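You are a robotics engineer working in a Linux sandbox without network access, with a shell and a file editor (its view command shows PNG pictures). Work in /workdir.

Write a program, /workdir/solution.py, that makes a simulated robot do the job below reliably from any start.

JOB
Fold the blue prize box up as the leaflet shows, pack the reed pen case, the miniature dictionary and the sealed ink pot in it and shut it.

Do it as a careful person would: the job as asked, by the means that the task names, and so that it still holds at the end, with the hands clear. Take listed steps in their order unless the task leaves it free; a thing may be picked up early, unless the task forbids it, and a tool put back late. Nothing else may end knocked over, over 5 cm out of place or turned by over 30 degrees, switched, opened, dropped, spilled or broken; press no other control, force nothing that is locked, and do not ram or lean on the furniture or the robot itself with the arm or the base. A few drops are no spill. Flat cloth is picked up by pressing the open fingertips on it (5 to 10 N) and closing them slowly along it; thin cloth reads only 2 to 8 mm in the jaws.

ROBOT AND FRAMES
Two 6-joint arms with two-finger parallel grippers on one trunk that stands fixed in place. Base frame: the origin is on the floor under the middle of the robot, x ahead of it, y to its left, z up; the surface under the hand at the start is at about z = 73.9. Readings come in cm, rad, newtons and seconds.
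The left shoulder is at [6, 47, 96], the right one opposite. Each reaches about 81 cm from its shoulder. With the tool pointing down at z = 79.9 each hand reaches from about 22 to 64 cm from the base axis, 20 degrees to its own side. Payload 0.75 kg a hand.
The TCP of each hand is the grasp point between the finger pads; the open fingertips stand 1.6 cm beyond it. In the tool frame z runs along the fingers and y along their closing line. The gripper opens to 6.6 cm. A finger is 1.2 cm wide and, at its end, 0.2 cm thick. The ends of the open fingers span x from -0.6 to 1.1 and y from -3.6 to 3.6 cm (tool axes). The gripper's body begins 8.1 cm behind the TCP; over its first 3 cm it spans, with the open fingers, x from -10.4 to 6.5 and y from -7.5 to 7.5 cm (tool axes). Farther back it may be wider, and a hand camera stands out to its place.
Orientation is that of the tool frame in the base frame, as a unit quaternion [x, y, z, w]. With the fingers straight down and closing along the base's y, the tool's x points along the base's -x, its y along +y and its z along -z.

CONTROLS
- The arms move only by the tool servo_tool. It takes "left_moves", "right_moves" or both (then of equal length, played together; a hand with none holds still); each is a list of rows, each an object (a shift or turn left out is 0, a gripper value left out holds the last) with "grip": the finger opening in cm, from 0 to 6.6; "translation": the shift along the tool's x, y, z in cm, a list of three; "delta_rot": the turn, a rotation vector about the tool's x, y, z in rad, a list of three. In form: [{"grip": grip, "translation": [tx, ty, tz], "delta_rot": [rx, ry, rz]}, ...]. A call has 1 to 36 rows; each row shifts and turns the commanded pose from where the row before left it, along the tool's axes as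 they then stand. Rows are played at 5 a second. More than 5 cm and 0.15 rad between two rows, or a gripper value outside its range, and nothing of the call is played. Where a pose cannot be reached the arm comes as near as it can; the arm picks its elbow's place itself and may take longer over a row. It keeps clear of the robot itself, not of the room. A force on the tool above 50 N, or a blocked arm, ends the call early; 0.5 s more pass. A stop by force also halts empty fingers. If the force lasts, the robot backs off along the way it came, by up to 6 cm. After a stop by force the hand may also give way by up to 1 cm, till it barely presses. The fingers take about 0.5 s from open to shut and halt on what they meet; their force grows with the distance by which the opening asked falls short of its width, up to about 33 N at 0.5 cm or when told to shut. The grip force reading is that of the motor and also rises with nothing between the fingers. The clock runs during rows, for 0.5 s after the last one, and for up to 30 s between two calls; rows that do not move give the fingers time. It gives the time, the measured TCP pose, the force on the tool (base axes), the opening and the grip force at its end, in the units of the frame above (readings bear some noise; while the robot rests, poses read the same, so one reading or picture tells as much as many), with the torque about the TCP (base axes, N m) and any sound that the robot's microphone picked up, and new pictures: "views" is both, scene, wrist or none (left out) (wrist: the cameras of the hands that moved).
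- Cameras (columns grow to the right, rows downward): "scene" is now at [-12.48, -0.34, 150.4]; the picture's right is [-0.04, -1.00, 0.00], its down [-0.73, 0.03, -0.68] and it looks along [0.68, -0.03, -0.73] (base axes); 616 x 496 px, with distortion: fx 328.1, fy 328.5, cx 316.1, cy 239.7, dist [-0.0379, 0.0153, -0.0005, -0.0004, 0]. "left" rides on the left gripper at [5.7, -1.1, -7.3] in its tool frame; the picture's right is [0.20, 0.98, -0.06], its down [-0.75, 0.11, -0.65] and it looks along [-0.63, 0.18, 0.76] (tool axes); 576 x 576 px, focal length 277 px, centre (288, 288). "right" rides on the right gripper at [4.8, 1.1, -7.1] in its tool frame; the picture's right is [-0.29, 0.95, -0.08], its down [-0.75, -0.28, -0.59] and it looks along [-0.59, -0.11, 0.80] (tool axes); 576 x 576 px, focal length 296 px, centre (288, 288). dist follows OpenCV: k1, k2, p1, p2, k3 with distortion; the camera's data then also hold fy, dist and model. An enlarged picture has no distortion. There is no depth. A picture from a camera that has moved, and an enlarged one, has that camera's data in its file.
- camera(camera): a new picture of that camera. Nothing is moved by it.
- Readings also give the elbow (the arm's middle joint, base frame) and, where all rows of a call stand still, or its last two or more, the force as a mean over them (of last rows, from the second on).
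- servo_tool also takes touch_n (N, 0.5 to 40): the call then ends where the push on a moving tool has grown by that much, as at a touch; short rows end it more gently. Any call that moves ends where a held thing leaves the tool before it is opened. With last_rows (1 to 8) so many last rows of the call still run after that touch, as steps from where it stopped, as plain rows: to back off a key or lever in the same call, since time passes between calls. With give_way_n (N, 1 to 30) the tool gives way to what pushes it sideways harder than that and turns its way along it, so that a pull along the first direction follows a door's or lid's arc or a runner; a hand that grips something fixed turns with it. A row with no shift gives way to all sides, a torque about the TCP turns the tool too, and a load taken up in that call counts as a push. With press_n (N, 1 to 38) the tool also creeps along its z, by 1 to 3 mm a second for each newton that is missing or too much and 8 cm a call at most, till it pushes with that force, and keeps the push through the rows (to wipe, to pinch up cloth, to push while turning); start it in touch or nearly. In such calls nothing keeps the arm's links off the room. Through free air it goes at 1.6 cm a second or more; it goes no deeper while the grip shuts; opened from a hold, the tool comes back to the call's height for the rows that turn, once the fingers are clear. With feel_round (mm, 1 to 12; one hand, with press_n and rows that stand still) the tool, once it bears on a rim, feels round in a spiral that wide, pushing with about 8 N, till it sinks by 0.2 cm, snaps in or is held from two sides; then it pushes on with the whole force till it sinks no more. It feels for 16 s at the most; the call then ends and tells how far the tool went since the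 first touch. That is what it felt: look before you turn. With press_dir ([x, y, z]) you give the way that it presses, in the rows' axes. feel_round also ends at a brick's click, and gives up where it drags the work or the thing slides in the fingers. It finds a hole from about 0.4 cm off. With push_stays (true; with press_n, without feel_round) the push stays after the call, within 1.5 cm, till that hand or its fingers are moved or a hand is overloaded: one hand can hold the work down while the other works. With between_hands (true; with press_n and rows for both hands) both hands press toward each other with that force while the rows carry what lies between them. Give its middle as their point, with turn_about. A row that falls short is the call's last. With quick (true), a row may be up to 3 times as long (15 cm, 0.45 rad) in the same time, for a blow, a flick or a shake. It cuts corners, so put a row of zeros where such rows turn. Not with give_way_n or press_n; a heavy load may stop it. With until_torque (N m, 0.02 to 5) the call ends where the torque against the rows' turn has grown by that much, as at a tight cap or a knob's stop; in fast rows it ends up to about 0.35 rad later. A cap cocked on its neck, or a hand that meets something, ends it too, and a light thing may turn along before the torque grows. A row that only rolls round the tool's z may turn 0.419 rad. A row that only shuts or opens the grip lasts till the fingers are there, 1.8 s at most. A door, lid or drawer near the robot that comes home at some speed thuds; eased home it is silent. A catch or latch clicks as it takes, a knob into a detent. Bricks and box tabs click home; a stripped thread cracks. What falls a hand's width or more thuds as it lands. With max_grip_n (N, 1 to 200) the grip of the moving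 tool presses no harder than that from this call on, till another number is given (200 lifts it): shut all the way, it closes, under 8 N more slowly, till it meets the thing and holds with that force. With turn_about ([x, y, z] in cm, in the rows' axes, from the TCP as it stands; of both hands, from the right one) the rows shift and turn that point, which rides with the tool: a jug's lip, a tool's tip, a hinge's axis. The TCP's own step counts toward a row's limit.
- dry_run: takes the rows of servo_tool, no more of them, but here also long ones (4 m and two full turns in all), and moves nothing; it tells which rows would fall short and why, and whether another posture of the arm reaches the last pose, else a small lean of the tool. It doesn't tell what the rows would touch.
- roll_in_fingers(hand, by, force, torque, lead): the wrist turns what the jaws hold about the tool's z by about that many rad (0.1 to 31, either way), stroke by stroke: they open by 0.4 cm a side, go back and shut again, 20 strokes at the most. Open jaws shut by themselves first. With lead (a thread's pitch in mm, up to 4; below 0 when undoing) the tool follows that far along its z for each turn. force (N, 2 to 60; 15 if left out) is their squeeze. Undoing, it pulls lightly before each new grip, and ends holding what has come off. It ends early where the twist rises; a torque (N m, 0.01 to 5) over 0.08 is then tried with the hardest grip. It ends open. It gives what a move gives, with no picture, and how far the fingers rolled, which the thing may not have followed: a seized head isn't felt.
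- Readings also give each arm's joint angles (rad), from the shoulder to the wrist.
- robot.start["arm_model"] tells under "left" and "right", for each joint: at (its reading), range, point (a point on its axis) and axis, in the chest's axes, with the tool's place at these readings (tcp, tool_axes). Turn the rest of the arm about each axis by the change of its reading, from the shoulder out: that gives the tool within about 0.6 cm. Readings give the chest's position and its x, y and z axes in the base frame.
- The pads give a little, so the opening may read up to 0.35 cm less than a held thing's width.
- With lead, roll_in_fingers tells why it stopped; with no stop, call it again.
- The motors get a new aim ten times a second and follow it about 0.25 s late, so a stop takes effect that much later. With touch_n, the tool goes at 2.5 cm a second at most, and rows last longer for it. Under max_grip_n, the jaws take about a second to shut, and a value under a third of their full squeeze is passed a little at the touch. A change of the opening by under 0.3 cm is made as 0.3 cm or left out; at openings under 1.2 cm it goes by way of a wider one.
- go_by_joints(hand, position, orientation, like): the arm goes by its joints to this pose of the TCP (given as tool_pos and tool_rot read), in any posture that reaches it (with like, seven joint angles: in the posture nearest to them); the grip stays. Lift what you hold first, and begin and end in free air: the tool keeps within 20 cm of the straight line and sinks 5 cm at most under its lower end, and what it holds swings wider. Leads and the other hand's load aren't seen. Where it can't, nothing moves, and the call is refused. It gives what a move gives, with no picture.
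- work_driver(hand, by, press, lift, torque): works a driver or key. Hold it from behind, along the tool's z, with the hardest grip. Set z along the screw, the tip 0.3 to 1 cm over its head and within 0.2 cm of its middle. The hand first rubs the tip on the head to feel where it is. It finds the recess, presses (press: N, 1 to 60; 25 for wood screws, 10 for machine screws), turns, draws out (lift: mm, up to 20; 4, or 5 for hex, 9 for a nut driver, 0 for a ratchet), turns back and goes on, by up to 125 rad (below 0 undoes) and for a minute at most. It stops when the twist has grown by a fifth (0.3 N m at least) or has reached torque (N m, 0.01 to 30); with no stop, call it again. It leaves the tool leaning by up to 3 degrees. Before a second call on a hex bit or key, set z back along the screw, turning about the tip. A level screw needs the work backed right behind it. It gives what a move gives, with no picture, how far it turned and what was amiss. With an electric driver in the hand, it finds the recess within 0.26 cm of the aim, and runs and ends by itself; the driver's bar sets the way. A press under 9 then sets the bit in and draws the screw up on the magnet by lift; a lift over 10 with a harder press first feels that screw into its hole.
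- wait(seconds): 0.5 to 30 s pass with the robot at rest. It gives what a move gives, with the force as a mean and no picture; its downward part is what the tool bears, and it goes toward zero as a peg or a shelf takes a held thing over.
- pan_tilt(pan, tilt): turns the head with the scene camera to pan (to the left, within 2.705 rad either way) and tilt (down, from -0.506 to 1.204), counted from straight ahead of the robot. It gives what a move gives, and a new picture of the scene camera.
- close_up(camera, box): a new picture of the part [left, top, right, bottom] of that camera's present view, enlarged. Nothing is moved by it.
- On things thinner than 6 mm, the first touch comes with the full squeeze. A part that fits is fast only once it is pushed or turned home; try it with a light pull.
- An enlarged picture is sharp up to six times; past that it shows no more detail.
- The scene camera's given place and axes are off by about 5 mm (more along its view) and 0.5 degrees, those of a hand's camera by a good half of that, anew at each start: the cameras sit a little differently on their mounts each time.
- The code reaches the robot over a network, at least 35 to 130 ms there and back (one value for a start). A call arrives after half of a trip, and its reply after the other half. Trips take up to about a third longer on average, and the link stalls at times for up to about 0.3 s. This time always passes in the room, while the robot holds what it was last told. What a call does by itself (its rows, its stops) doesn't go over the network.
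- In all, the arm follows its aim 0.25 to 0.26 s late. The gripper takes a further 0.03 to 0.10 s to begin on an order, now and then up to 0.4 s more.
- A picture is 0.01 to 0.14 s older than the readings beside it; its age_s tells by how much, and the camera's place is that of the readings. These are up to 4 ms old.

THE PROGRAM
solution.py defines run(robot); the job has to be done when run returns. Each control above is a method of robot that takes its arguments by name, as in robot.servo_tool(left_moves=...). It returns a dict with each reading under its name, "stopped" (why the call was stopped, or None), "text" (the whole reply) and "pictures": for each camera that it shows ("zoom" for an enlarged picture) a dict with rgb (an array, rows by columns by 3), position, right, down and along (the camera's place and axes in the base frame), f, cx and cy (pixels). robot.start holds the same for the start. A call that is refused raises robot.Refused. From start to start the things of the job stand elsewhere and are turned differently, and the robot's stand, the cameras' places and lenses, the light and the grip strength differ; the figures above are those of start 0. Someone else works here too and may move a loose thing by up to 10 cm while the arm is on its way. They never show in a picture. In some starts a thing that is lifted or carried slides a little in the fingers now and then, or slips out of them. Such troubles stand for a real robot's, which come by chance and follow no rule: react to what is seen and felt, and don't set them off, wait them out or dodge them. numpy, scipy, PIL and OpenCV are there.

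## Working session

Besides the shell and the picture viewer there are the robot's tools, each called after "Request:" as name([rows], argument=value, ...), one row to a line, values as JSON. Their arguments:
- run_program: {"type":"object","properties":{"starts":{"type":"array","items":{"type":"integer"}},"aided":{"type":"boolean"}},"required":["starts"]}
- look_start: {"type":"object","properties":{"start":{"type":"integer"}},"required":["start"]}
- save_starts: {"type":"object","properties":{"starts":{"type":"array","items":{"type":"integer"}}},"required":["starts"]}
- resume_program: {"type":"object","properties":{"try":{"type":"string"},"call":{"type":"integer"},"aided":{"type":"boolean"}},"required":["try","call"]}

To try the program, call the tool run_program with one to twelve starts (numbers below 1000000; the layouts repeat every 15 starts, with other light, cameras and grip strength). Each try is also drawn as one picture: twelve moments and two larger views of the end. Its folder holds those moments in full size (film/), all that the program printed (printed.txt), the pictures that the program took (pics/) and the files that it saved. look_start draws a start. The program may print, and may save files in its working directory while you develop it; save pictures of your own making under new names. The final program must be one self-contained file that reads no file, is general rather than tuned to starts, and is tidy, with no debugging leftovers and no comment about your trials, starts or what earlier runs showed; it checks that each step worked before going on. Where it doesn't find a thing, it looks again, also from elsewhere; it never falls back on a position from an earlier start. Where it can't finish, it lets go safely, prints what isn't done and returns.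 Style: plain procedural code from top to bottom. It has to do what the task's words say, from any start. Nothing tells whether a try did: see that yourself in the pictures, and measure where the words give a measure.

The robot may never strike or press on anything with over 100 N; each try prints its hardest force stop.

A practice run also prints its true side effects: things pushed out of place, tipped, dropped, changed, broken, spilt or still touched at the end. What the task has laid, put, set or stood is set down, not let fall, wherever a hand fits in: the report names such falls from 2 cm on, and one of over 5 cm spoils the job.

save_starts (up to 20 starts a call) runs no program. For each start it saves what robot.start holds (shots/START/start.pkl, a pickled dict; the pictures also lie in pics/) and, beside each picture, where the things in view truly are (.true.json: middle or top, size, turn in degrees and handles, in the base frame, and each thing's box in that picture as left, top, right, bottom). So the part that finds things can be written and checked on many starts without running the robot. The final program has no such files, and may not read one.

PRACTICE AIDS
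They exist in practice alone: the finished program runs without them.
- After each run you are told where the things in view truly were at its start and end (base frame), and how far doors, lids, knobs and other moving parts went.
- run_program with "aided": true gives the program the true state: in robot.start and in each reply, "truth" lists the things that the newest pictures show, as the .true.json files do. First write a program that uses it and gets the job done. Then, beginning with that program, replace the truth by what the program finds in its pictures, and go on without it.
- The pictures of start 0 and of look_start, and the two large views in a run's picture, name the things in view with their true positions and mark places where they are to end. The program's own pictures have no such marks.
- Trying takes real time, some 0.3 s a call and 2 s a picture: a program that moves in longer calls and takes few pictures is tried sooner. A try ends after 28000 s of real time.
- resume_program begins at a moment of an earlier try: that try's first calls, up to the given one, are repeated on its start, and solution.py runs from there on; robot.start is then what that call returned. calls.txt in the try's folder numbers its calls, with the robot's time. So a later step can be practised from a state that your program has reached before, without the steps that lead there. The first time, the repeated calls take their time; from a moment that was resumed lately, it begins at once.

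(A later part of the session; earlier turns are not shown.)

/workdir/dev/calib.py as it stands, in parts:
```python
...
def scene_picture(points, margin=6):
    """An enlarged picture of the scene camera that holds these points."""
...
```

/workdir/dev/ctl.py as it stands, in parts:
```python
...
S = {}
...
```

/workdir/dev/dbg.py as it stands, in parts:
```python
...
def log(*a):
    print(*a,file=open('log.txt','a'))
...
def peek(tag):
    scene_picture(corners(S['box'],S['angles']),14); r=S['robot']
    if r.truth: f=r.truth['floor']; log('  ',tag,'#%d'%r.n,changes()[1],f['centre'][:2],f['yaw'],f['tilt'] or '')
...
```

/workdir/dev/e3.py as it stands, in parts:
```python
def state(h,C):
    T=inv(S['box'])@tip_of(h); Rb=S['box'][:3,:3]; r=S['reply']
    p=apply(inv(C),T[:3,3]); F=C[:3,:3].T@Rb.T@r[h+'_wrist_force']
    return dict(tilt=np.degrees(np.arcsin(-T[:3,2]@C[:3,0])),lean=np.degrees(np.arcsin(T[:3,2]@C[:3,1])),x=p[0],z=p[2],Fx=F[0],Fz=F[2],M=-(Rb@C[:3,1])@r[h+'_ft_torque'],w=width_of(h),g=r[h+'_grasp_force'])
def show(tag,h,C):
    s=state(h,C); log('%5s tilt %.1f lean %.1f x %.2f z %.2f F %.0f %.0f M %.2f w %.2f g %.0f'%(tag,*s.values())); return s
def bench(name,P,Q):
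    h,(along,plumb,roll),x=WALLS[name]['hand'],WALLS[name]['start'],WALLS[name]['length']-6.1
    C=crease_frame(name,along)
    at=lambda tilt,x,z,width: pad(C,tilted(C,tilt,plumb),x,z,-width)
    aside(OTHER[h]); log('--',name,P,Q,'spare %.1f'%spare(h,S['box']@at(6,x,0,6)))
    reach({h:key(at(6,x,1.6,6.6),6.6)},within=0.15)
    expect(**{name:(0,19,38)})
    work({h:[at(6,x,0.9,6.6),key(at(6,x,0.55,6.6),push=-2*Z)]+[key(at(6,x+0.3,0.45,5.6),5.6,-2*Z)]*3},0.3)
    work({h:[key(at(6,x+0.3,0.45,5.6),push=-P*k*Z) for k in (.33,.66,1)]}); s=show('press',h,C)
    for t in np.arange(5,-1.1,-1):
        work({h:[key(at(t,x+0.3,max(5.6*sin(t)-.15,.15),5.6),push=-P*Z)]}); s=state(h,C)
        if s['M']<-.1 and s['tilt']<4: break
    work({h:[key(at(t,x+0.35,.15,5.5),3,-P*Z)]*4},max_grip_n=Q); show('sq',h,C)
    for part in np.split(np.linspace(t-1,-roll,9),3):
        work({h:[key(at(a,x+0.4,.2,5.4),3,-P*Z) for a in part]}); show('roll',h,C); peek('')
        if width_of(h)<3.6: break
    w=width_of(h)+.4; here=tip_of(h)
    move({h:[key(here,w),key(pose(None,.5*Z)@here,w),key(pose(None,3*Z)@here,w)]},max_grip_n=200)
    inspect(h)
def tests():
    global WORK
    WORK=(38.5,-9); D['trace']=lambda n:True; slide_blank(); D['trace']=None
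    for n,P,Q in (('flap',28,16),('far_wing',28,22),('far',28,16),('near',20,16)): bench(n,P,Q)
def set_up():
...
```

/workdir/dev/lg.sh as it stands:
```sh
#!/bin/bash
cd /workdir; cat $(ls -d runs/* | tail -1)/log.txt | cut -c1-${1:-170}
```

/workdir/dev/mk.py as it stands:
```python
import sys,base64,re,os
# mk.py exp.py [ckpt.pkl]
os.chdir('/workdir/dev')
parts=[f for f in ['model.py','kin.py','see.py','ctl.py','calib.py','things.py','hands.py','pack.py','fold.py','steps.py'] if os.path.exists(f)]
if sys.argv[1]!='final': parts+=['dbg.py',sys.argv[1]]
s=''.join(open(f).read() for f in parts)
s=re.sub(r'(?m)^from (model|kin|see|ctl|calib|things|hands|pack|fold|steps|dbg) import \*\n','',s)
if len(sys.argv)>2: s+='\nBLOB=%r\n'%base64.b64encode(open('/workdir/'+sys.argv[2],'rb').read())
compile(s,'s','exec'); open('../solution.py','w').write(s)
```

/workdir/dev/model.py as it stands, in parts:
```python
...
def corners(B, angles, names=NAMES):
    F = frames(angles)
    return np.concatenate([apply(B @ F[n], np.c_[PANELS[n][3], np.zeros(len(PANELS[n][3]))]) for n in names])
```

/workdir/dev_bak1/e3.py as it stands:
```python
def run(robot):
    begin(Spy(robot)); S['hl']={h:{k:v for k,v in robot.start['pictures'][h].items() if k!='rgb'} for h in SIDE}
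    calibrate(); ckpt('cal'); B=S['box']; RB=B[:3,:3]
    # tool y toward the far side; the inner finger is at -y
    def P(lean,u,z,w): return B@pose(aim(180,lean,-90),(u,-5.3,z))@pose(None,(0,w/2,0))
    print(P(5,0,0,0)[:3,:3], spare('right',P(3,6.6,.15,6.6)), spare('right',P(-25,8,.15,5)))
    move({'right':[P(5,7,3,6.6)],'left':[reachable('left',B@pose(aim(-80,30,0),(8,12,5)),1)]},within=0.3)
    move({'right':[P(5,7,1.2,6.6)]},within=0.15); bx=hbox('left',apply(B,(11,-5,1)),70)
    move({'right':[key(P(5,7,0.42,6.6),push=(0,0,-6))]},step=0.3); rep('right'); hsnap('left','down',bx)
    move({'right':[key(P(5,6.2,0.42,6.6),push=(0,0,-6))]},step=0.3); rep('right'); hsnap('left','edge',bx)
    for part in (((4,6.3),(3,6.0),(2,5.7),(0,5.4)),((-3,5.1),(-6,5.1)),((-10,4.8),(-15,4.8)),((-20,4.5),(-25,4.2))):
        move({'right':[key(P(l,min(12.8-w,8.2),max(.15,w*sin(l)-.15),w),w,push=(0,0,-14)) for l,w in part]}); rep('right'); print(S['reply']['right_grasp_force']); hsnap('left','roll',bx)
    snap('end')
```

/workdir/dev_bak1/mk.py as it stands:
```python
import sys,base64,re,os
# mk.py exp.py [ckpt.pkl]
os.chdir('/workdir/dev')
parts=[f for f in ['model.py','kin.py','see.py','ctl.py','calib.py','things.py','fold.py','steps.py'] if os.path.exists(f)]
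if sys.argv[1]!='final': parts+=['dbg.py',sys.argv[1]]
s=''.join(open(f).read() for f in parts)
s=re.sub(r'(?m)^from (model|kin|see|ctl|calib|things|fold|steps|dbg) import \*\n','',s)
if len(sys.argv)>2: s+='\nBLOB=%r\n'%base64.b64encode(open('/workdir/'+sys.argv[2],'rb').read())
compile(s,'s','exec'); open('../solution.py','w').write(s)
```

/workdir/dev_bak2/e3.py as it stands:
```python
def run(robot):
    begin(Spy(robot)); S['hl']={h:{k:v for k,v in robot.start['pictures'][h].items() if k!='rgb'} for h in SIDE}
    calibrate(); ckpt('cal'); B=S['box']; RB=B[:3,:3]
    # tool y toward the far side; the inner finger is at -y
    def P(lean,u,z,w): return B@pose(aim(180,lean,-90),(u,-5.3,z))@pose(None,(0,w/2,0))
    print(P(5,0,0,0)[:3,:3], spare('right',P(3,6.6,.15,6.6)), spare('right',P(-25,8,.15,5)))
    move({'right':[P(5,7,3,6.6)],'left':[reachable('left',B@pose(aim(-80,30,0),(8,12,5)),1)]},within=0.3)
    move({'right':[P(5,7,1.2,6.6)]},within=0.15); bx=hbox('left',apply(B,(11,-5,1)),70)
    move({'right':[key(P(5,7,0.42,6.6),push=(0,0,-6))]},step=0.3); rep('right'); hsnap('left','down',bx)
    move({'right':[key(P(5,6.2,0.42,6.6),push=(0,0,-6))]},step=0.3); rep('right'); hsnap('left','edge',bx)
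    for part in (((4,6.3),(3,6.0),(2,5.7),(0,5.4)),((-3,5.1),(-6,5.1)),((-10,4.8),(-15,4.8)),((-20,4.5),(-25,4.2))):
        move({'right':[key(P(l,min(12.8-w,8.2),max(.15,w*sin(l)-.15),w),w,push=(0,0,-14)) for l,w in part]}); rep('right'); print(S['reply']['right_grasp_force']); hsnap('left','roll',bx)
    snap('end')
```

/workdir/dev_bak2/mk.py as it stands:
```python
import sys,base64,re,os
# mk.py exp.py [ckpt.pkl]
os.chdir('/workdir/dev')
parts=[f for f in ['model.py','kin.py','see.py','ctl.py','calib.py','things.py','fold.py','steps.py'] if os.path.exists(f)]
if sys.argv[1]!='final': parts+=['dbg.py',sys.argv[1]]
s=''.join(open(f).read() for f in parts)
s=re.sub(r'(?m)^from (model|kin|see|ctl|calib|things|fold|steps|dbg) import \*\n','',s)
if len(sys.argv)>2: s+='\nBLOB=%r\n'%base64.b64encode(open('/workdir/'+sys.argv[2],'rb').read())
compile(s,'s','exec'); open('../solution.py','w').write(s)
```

```bash
cd /workdir && dev/lg.sh 120 | grep -v -E "look #[0-9]+ d0.[01] "
```

```text
   #103 left goal [ 0.  17.5  8. ] at [-0.13 17.77  8.32] push [0. 0. 0.] F [-5.8, 5.9, 2.4] w 0.0 19.2
   #103 right goal [ 0.  -1.5  8. ] at [-0.16 -1.57  8.03] push [0. 0. 0.] F [-5.2, -4.9, 1.4] w 0.0 21.5
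   #105 left goal [ 0.  17.5  1.5] at [-0.24 17.39  1.57] push [0. 0. 0.] F [3.1, -0.8, 2.2] w 0.0 18.6
   #105 right goal [ 0.  -1.5  1.5] at [ 0.09 -1.3   1.67] push [0. 0. 0.] F [1.9, 1.0, 2.3] w 0.0 22.0
   #107 left goal [-2.36 17.83  0.25] at [-2.84 18.2   0.2 ] push [ 0.  0. -9.] F [6.9, -5.8, -0.7] w 0.0 18.7
   #107 right goal [-3.47 -1.14  0.25] at [-3.31 -1.41  0.11] push [ 0.  0. -9.] F [6.0, 3.3, 1.1] w 0.0 20.8
   #108 left goal [-1.88 17.46  0.25] at [-2.53 17.85  0.12] push [ 0.  0. -9.] F [-10.8, 11.9, 15.8] w 0.0 18.4
   #108 right goal [-3.63 -0.86  0.25] at [-3.31 -1.52  0.07] push [ 0.  0. -9.] F [-2.8, -6.8, 13.7] w 0.0 21.0
   #109 left goal [-2.36 17.83  2.  ] at [-2.51 17.84  2.33] push [0. 0. 0.] F [3.4, -3.4, -3.6] w 0.0 19.1
   #109 right goal [-3.47 -1.14  2.  ] at [-3.19 -1.36  1.92] push [0. 0. 0.] F [3.5, 2.9, -3.3] w 0.0 21.2
   #110 left goal [-3. 28. 11.] at [-3.21 27.89 11.42] push [0. 0. 0.] F [5.1, -4.1, -2.3] w 0.0 18.9
   #110 right goal [ -3. -20.  11.] at [ -2.64 -19.68  11.31] push [0. 0. 0.] F [4.6, 3.0, -3.4] w 0.0 20.8
   look #111 d0.6 s0.84 (39.1 -9.0 1.1)   
-- flap 28 16 spare 14.4
press tilt 5.1 lean 0.3 x 0.96 z 0.07 F -9 32 M 1.06 w 5.46 g 0
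   sq tilt 2.6 lean 0.5 x 0.90 z -0.04 F 7 27 M -0.79 w 5.30 g 16
 roll tilt -6.1 lean 0.3 x 0.84 z 0.36 F 11 30 M -0.82 w 5.26 g 14
    #127 flap=14 [39.5, -9.2] 1.0 
 roll tilt -16.8 lean -0.3 x 0.31 z 0.85 F 12 30 M -0.54 w 5.07 g 14
    #129 flap=31 [39.8, -9.6] 1.0 
 roll tilt -28.3 lean -1.2 x -0.30 z 1.20 F 15 30 M -0.25 w 4.37 g 11
    #131 flap=44 [39.9, -10.2] 1.0 
   look #134 d1.4 s0.87 (39.5 -10.4 0.1) flap=18  
-- far_wing 28 22 spare 0.2
press tilt 5.0 lean 0.2 x 0.79 z 0.03 F 10 32 M 0.81 w 5.58 g 0
   sq tilt 2.7 lean 0.3 x 0.56 z 0.05 F 0 14 M -0.24 w 3.55 g 13
 roll tilt -4.8 lean 0.7 x 0.24 z 0.27 F 11 15 M -0.38 w 3.51 g 12
    #150 far_wing=10 [39.3, -10.6] 2.0 
   look #153 d1.0 s0.87 (38.7 -10.4 2.4) far_wing=0  
-- far 28 16 spare 3.1
press tilt 5.5 lean -0.3 x 1.51 z -0.00 F 3 29 M 0.58 w 5.50 g 0
   sq tilt 2.0 lean -0.2 x 1.32 z -0.01 F 3 15 M -0.33 w 5.54 g 15
 roll tilt -6.2 lean -0.7 x 0.91 z 0.38 F 11 17 M -0.65 w 5.26 g 15
    #166 far=11 [38.5, -10.8] 1.0 
 roll tilt -17.3 lean -1.6 x -0.00 z 0.59 F 0 19 M -0.38 w 3.00 g 0
    #168 far=0 [38.5, -10.9] 1.0 
   look #171 d0.9 s0.84 (37.9 -10.7 0.4)   
-- near 20 16 spare 21.0
   CHECK 175 {'right slab': -0.1}
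   CHECK 179 {'right slab': -0.1}
press tilt 5.5 lean 1.2 x 1.39 z -0.23 F -4 12 M -0.34 w 5.62 g 1
   sq tilt 3.8 lean 0.9 x 1.31 z -0.15 F 4 22 M -0.51 w 5.34 g 16
 roll tilt -5.9 lean 1.1 x 1.38 z 0.31 F 6 17 M -0.67 w 5.15 g 16
    #185 near=12 [38.5, -10.9] 1.0 
 roll tilt -17.8 lean 0.1 x 0.78 z 0.62 F 3 16 M -0.30 w 3.51 g 0
    #187 near=4 [39.0, -10.7] 1.0 
   look #190 d0.8 s0.82 (38.7 -10.5 0.4)   
```

```bash
cd /workdir && python3 - <<'E'
s=open('dev/e3.py').read()
s=s.replace("def bench(name,P,Q):","def bench(name,P,Q,W=5.6):")
s=s.replace("WALLS[name]['length']-6.1","WALLS[name]['length']-W-.5").replace("5.6)","W)").replace("5.6,","W,").replace("5.6*","W*").replace(",5.5)",",W-.1)").replace(",5.4)",",W-.2)").replace("Q,W=W)","Q,W)").replace("6.6","W+1")
s=s.replace("for n,P,Q in (('flap',28,16),('far_wing',28,22),('far',28,16),('near',20,16)): bench(n,P,Q)","for a in (('far',34,13,5.6),('near',32,13,5.6),('far_wing',30,13,4.3),('flap',22,10,4.3)): bench(*a)")
s=s.replace("np.split(np.linspace(t-1,-roll,9),3)","np.split(np.linspace(t-1,-roll,12),6)").replace("show('roll',h,C); peek('')","s=state(h,C); scene_picture(corners(S['box'],S['angles']),14); r=S['robot']; log('  roll tilt %.1f lean %.1f x %.2f z %.2f F %.0f %.0f M %.2f w %.2f g %.0f'%tuple(s.values()),r.truth[name]['now'],r.truth['floor']['centre'][:2])").replace("s['tilt']<4","s['tilt']<5")
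open('dev/e3.py','w').write(s)
E
python3 dev/mk.py e3.py runs/055_start19/ck_08_102.pkl
```

```text
(no output)
```

Request:
resume_program(try="055_start19", call=102, aided=true)

```text
start 19: the program ran to its end; ended at 307 s after 116 calls; force stops 0; side effects: none; picture: runs/057_start19/film.png
truly, at the start (base frame, cm): blue prize box middle [43.6, -11.6, 74.1], turned 26.0 degrees; reed pen case middle [57.6, 34.8, 75.0], turned 16.0 degrees; blue prize box inside top [43.5, -11.5, 74.2], turned 26.0 degrees; miniature dictionary middle [52.2, -32.3, 75.3], turned -94.0 degrees; sealed ink pot middle [42.1, -37.6, 75.4], turned -116.0 degrees; blue prize box inner wall middle [49.6, -24.0, 74.1], turned to 0.0 degrees (shut 90.0, open 0.0); blue prize box wall top middle [48.5, -21.8, 74.1], turned to -0.0 degrees (shut 90.0, open 0.0); blue prize box left front ear middle [37.8, -24.5, 74.1], turned to -0.0 degrees (shut 90.0, open 0.0); blue prize box front wall middle [47.4, -19.6, 74.1], turned to -0.0 degrees (shut 90.0, open 0.0); blue prize box left side middle [33.9, -16.4, 74.1], turned to 0.0 degrees (shut 90.0, open 0.0); blue prize box left lid wing middle [27.2, -0.2, 74.1], turned to 0.0 degrees (shut 90.0, open 0.0); blue prize box right front ear middle [57.3, -15.1, 74.1], turned to -0.0 degrees (shut 90.0, open 0.0); blue prize box lid middle [36.2, 3.8, 74.1], turned to -0.0 degrees (shut 90.0, open 0.0); blue prize box lid flap middle [32.7, 10.8, 74.1], turned to 0.0 degrees (shut 90.0, open 0.0); blue prize box left back ear middle [30.1, -8.5, 74.1], turned to 0.0 degrees (shut 90.0, open 0.0); blue prize box back wall middle [39.8, -3.7, 74.1], turned to -0.0 degrees (shut 90.0, open 0.0)
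truly, at the end (base frame, cm): blue prize box middle [39.3, -10.0, 74.1], turned -1.0 degrees; reed pen case middle [57.6, 34.8, 75.0], turned 16.0 degrees; blue prize box inside top [39.3, -9.9, 74.2], turned -1.0 degrees; miniature dictionary middle [53.1, -36.2, 75.3], turned -91.0 degrees; sealed ink pot middle [42.1, -37.6, 75.4], turned -116.0 degrees; blue prize box lid flap middle [39.7, 14.9, 74.5], turned to 14.3 degrees (shut 90.0, open 0.0); blue prize box inner wall middle [39.1, -23.8, 74.1], turned to -0.0 degrees (shut 90.0, open 0.0); blue prize box wall top middle [39.2, -21.3, 74.1], turned to -0.0 degrees (shut 90.0, open 0.0); blue prize box front wall middle [39.2, -18.9, 74.1], turned to 0.0 degrees (shut 90.0, open 0.0); blue prize box left front ear middle [28.5, -18.9, 74.7], turned to 0.0 degrees (shut 90.0, open 0.0); blue prize box lid middle [39.6, 7.1, 74.1], turned to 0.0 degrees (shut 90.0, open 0.0); blue prize box left lid wing middle [29.8, 7.5, 74.1], turned to 0.4 degrees (shut 90.0, open 0.0); blue prize box right lid wing middle [49.4, 7.2, 74.3], turned to 9.2 degrees (shut 90.0, open 0.0); blue prize box right front ear middle [50.0, -19.2, 74.5], turned to 0.0 degrees (shut 90.0, open 0.0); blue prize box back wall middle [39.5, -1.2, 74.1], turned to -0.0 degrees (shut 90.0, open 0.0); blue prize box left side middle [28.6, -9.9, 74.7], turned to 17.5 degrees (shut 90.0, open 0.0)
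truly, parts that move: blue prize box inner wall turns from 90 (shut) to 0 (open) degrees: 0 at the start, 0 to 0 on the way, -0 at the end; blue prize box wall top turns from 90 (shut) to 0 (open) degrees: -0 at the start, -0 to -0 on the way, -0 at the end; blue prize box left front ear turns from 90 (shut) to 0 (open) degrees: -0 at the start, -0 to -0 on the way, 0 at the end; blue prize box front wall turns from 90 (shut) to 0 (open) degrees: -0 at the start, -0 to -0 on the way, 0 at the end; blue prize box left side turns from 90 (shut) to 0 (open) degrees: 0 at the start, 0 to 43.3 on the way, 17.5 at the end; blue prize box left lid wing turns from 90 (shut) to 0 (open) degrees: 0 at the start, 0 to 0.4 on the way, 0.4 at the end; blue prize box right front ear turns from 90 (shut) to 0 (open) degrees: -0 at the start, -0 to -0 on the way, 0 at the end; blue prize box lid turns from 90 (shut) to 0 (open) degrees: -0 at the start, -0 to 0.1 on the way, 0 at the end
The box is folded, packed and shut.
```

```bash
cd /workdir && dev/lg.sh 120 | sed -n '/^--/,$p' | grep -v -E "look #[0-9]+ d0.[01] "
```

```text
-- far 34 13 spare 2.3
press tilt 4.9 lean -0.0 x 1.63 z -0.03 F 9 37 M 0.86 w 5.46 g 0
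   sq tilt 2.8 lean -0.2 x 1.32 z -0.09 F 10 20 M -0.50 w 5.58 g 12
  roll tilt -0.7 lean -0.3 x 1.04 z 0.09 F 11 19 M -0.75 w 5.50 g 13 4.6 [39.1, -9.6]
  roll tilt -6.2 lean -0.6 x 0.76 z 0.36 F 5 21 M -0.55 w 5.38 g 13 11.1 [38.9, -9.8]
  roll tilt -11.6 lean -1.4 x 0.64 z 0.65 F 9 22 M -0.80 w 5.34 g 12 18.5 [38.8, -9.8]
  roll tilt -18.1 lean -1.5 x 0.44 z 0.93 F 9 21 M -0.63 w 5.26 g 12 26.6 [38.7, -9.9]
  roll tilt -24.7 lean -1.4 x 0.45 z 1.10 F 8 18 M -0.30 w 4.56 g 7 30.1 [38.5, -10.0]
  roll tilt -30.2 lean -1.7 x -0.06 z 0.88 F -2 25 M -0.33 w 2.92 g 0 11.9 [38.6, -10.0]
   look #139 d1.2 s0.84 (38.2 -9.8 -1.9) far=12  
-- near 32 13 spare 19.7
   CHECK 148 {'right slab': -0.5}
press tilt 5.8 lean 1.2 x 1.26 z -0.27 F -4 28 M -0.82 w 5.69 g 2
   sq tilt 4.8 lean 1.2 x 1.19 z -0.21 F 5 35 M -0.81 w 5.38 g 12
  roll tilt 1.0 lean 1.0 x 1.24 z -0.04 F 3 27 M -0.91 w 5.38 g 12 5.0 [38.8, -10.1]
  roll tilt -5.4 lean 0.7 x 1.20 z 0.28 F 6 30 M -0.96 w 5.34 g 11 13.4 [38.8, -10.1]
  roll tilt -11.7 lean 0.6 x 1.12 z 0.58 F 8 31 M -0.87 w 5.30 g 12 21.3 [38.8, -10.1]
  roll tilt -17.8 lean 0.1 x 0.87 z 0.85 F 8 32 M -0.63 w 5.23 g 14 29.2 [39.0, -10.0]
  roll tilt -23.5 lean -0.4 x 0.57 z 1.10 F 10 34 M -0.68 w 5.15 g 11 36.5 [39.3, -9.8]
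  roll tilt -29.5 lean -1.0 x 0.20 z 1.33 F 12 36 M -0.50 w 4.95 g 12 43.3 [39.6, -9.5]
   look #165 d1.4 s0.84 (39.4 -9.2 -2.5) near=43  EST near 18/43?
-- far_wing 30 13 spare -1.0
   CHECK 168 {'left reach': -0.4}
press tilt 5.1 lean 0.2 x 0.98 z -0.02 F 13 28 M 0.51 w 4.25 g 0
   sq tilt 3.2 lean 0.1 x 0.98 z -0.02 F 4 19 M -0.46 w 4.02 g 13
  roll tilt -0.5 lean 0.2 x 0.95 z 0.13 F 13 16 M -0.51 w 4.02 g 13 4.8 [39.6, -9.5]
  roll tilt -5.7 lean 0.8 x 0.66 z 0.34 F 11 17 M -0.51 w 3.98 g 11 10.9 [39.5, -9.4]
  roll tilt -11.0 lean 0.6 x 0.33 z 0.53 F 11 17 M -0.54 w 3.94 g 13 17.0 [39.2, -9.2]
  roll tilt -16.7 lean 1.2 x 0.18 z 0.72 F 9 17 M -0.48 w 3.90 g 12 23.8 [39.2, -9.2]
  roll tilt -22.7 lean 1.3 x 0.04 z 0.83 F 7 14 M -0.20 w 3.28 g 6 25.6 [39.0, -9.1]
   look #192 d1.1 s0.88 (38.4 -8.9 -0.5) far_wing=9  
-- flap 22 10 spare 15.4
press tilt 5.5 lean 0.3 x 1.39 z 0.03 F -7 20 M 0.35 w 4.17 g 0
   sq tilt 2.8 lean 0.3 x 1.35 z 0.00 F 3 21 M -0.24 w 4.17 g 8
  roll tilt -0.7 lean 0.1 x 1.37 z 0.13 F 6 21 M -0.52 w 4.17 g 8 4.7 [38.8, -9.2]
  roll tilt -6.4 lean 0.0 x 1.35 z 0.34 F 9 23 M -0.58 w 4.13 g 8 11.8 [38.8, -9.2]
  roll tilt -12.1 lean -0.3 x 1.14 z 0.55 F 9 24 M -0.56 w 4.10 g 8 18.7 [38.9, -9.4]
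  roll tilt -17.3 lean -0.5 x 0.90 z 0.75 F 9 25 M -0.43 w 4.06 g 8 25.1 [39.1, -9.5]
  roll tilt -22.9 lean -0.6 x 0.70 z 0.91 F 11 26 M -0.44 w 3.98 g 8 31.7 [39.1, -9.7]
  roll tilt -28.1 lean -1.0 x 0.42 z 1.09 F 10 26 M -0.25 w 3.94 g 8 38.0 [39.3, -9.8]
   look #218 d1.0 s0.84 (38.9 -9.8 -1.0) flap=14 near=18  
```

```bash
cd /workdir && ls dev runs | head -150 && wc -l dev/*.py
```

```text
dev:
base0.py
build.sh
cal.pkl
cal1.py
cal2.py
calib.py
ctl.py
dbg.py
e0.py
e1.py
e2.py
e3.py
fake.py
fing.py
fold.py
geo1.py
geo2.py
hands.py
kin.py
lg.sh
mk.py
model.py
model_old.py
pack.py
res.sh
see.py
sheet.py
sm.py
steps.py
t.py
things.py
ti.py
tl.py
tv.py

runs:
002_start0
003_start0
004_start11
004_start8
005_start6
006_start6
007_start6
008_start6
009_start6
010_start6
011_start6
012_start6
013_start6
014_start6
015_start6
016_start6
017_start6
018_start6
019_start6
020_start6
021_start6
022_start0
023_start0
024_start0
025_start0
026_start0
027_start0
028_start0
029_start0
030_start0
031_start0
032_start0
033_start0
034_start0
035_start0
036_start0
037_start0
038_start0
039_start0
040_start0
041_start0
042_start0
043_start0
044_start0
045_start1
045_start10
045_start12
045_start13
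045_start14
045_start2
045_start3
045_start4
045_start5
045_start7
045_start8
045_start9
046_start0
047_start0
048_start0
049_start0
050_start0
051_start0
052_start0
053_start16
053_start17
053_start18
053_start19
053_start23
053_start29
054_start19
055_start17
055_start19
056_start19
057_start19
    42 dev/base0.py
    27 dev/cal1.py
    20 dev/cal2.py
   178 dev/calib.py
   198 dev/ctl.py
   162 dev/dbg.py
     1 dev/e0.py
     1 dev/e1.py
     1 dev/e2.py
    35 dev/e3.py
    43 dev/fake.py
    42 dev/fing.py
   305 dev/fold.py
    31 dev/geo1.py
    17 dev/geo2.py
    96 dev/hands.py
    84 dev/kin.py
     9 dev/mk.py
   163 dev/model.py
    93 dev/model_old.py
   132 dev/pack.py
   260 dev/see.py
    12 dev/sheet.py
    23 dev/sm.py
    59 dev/steps.py
    13 dev/t.py
   130 dev/things.py
    23 dev/ti.py
    31 dev/tl.py
    12 dev/tv.py
  2243 total
```

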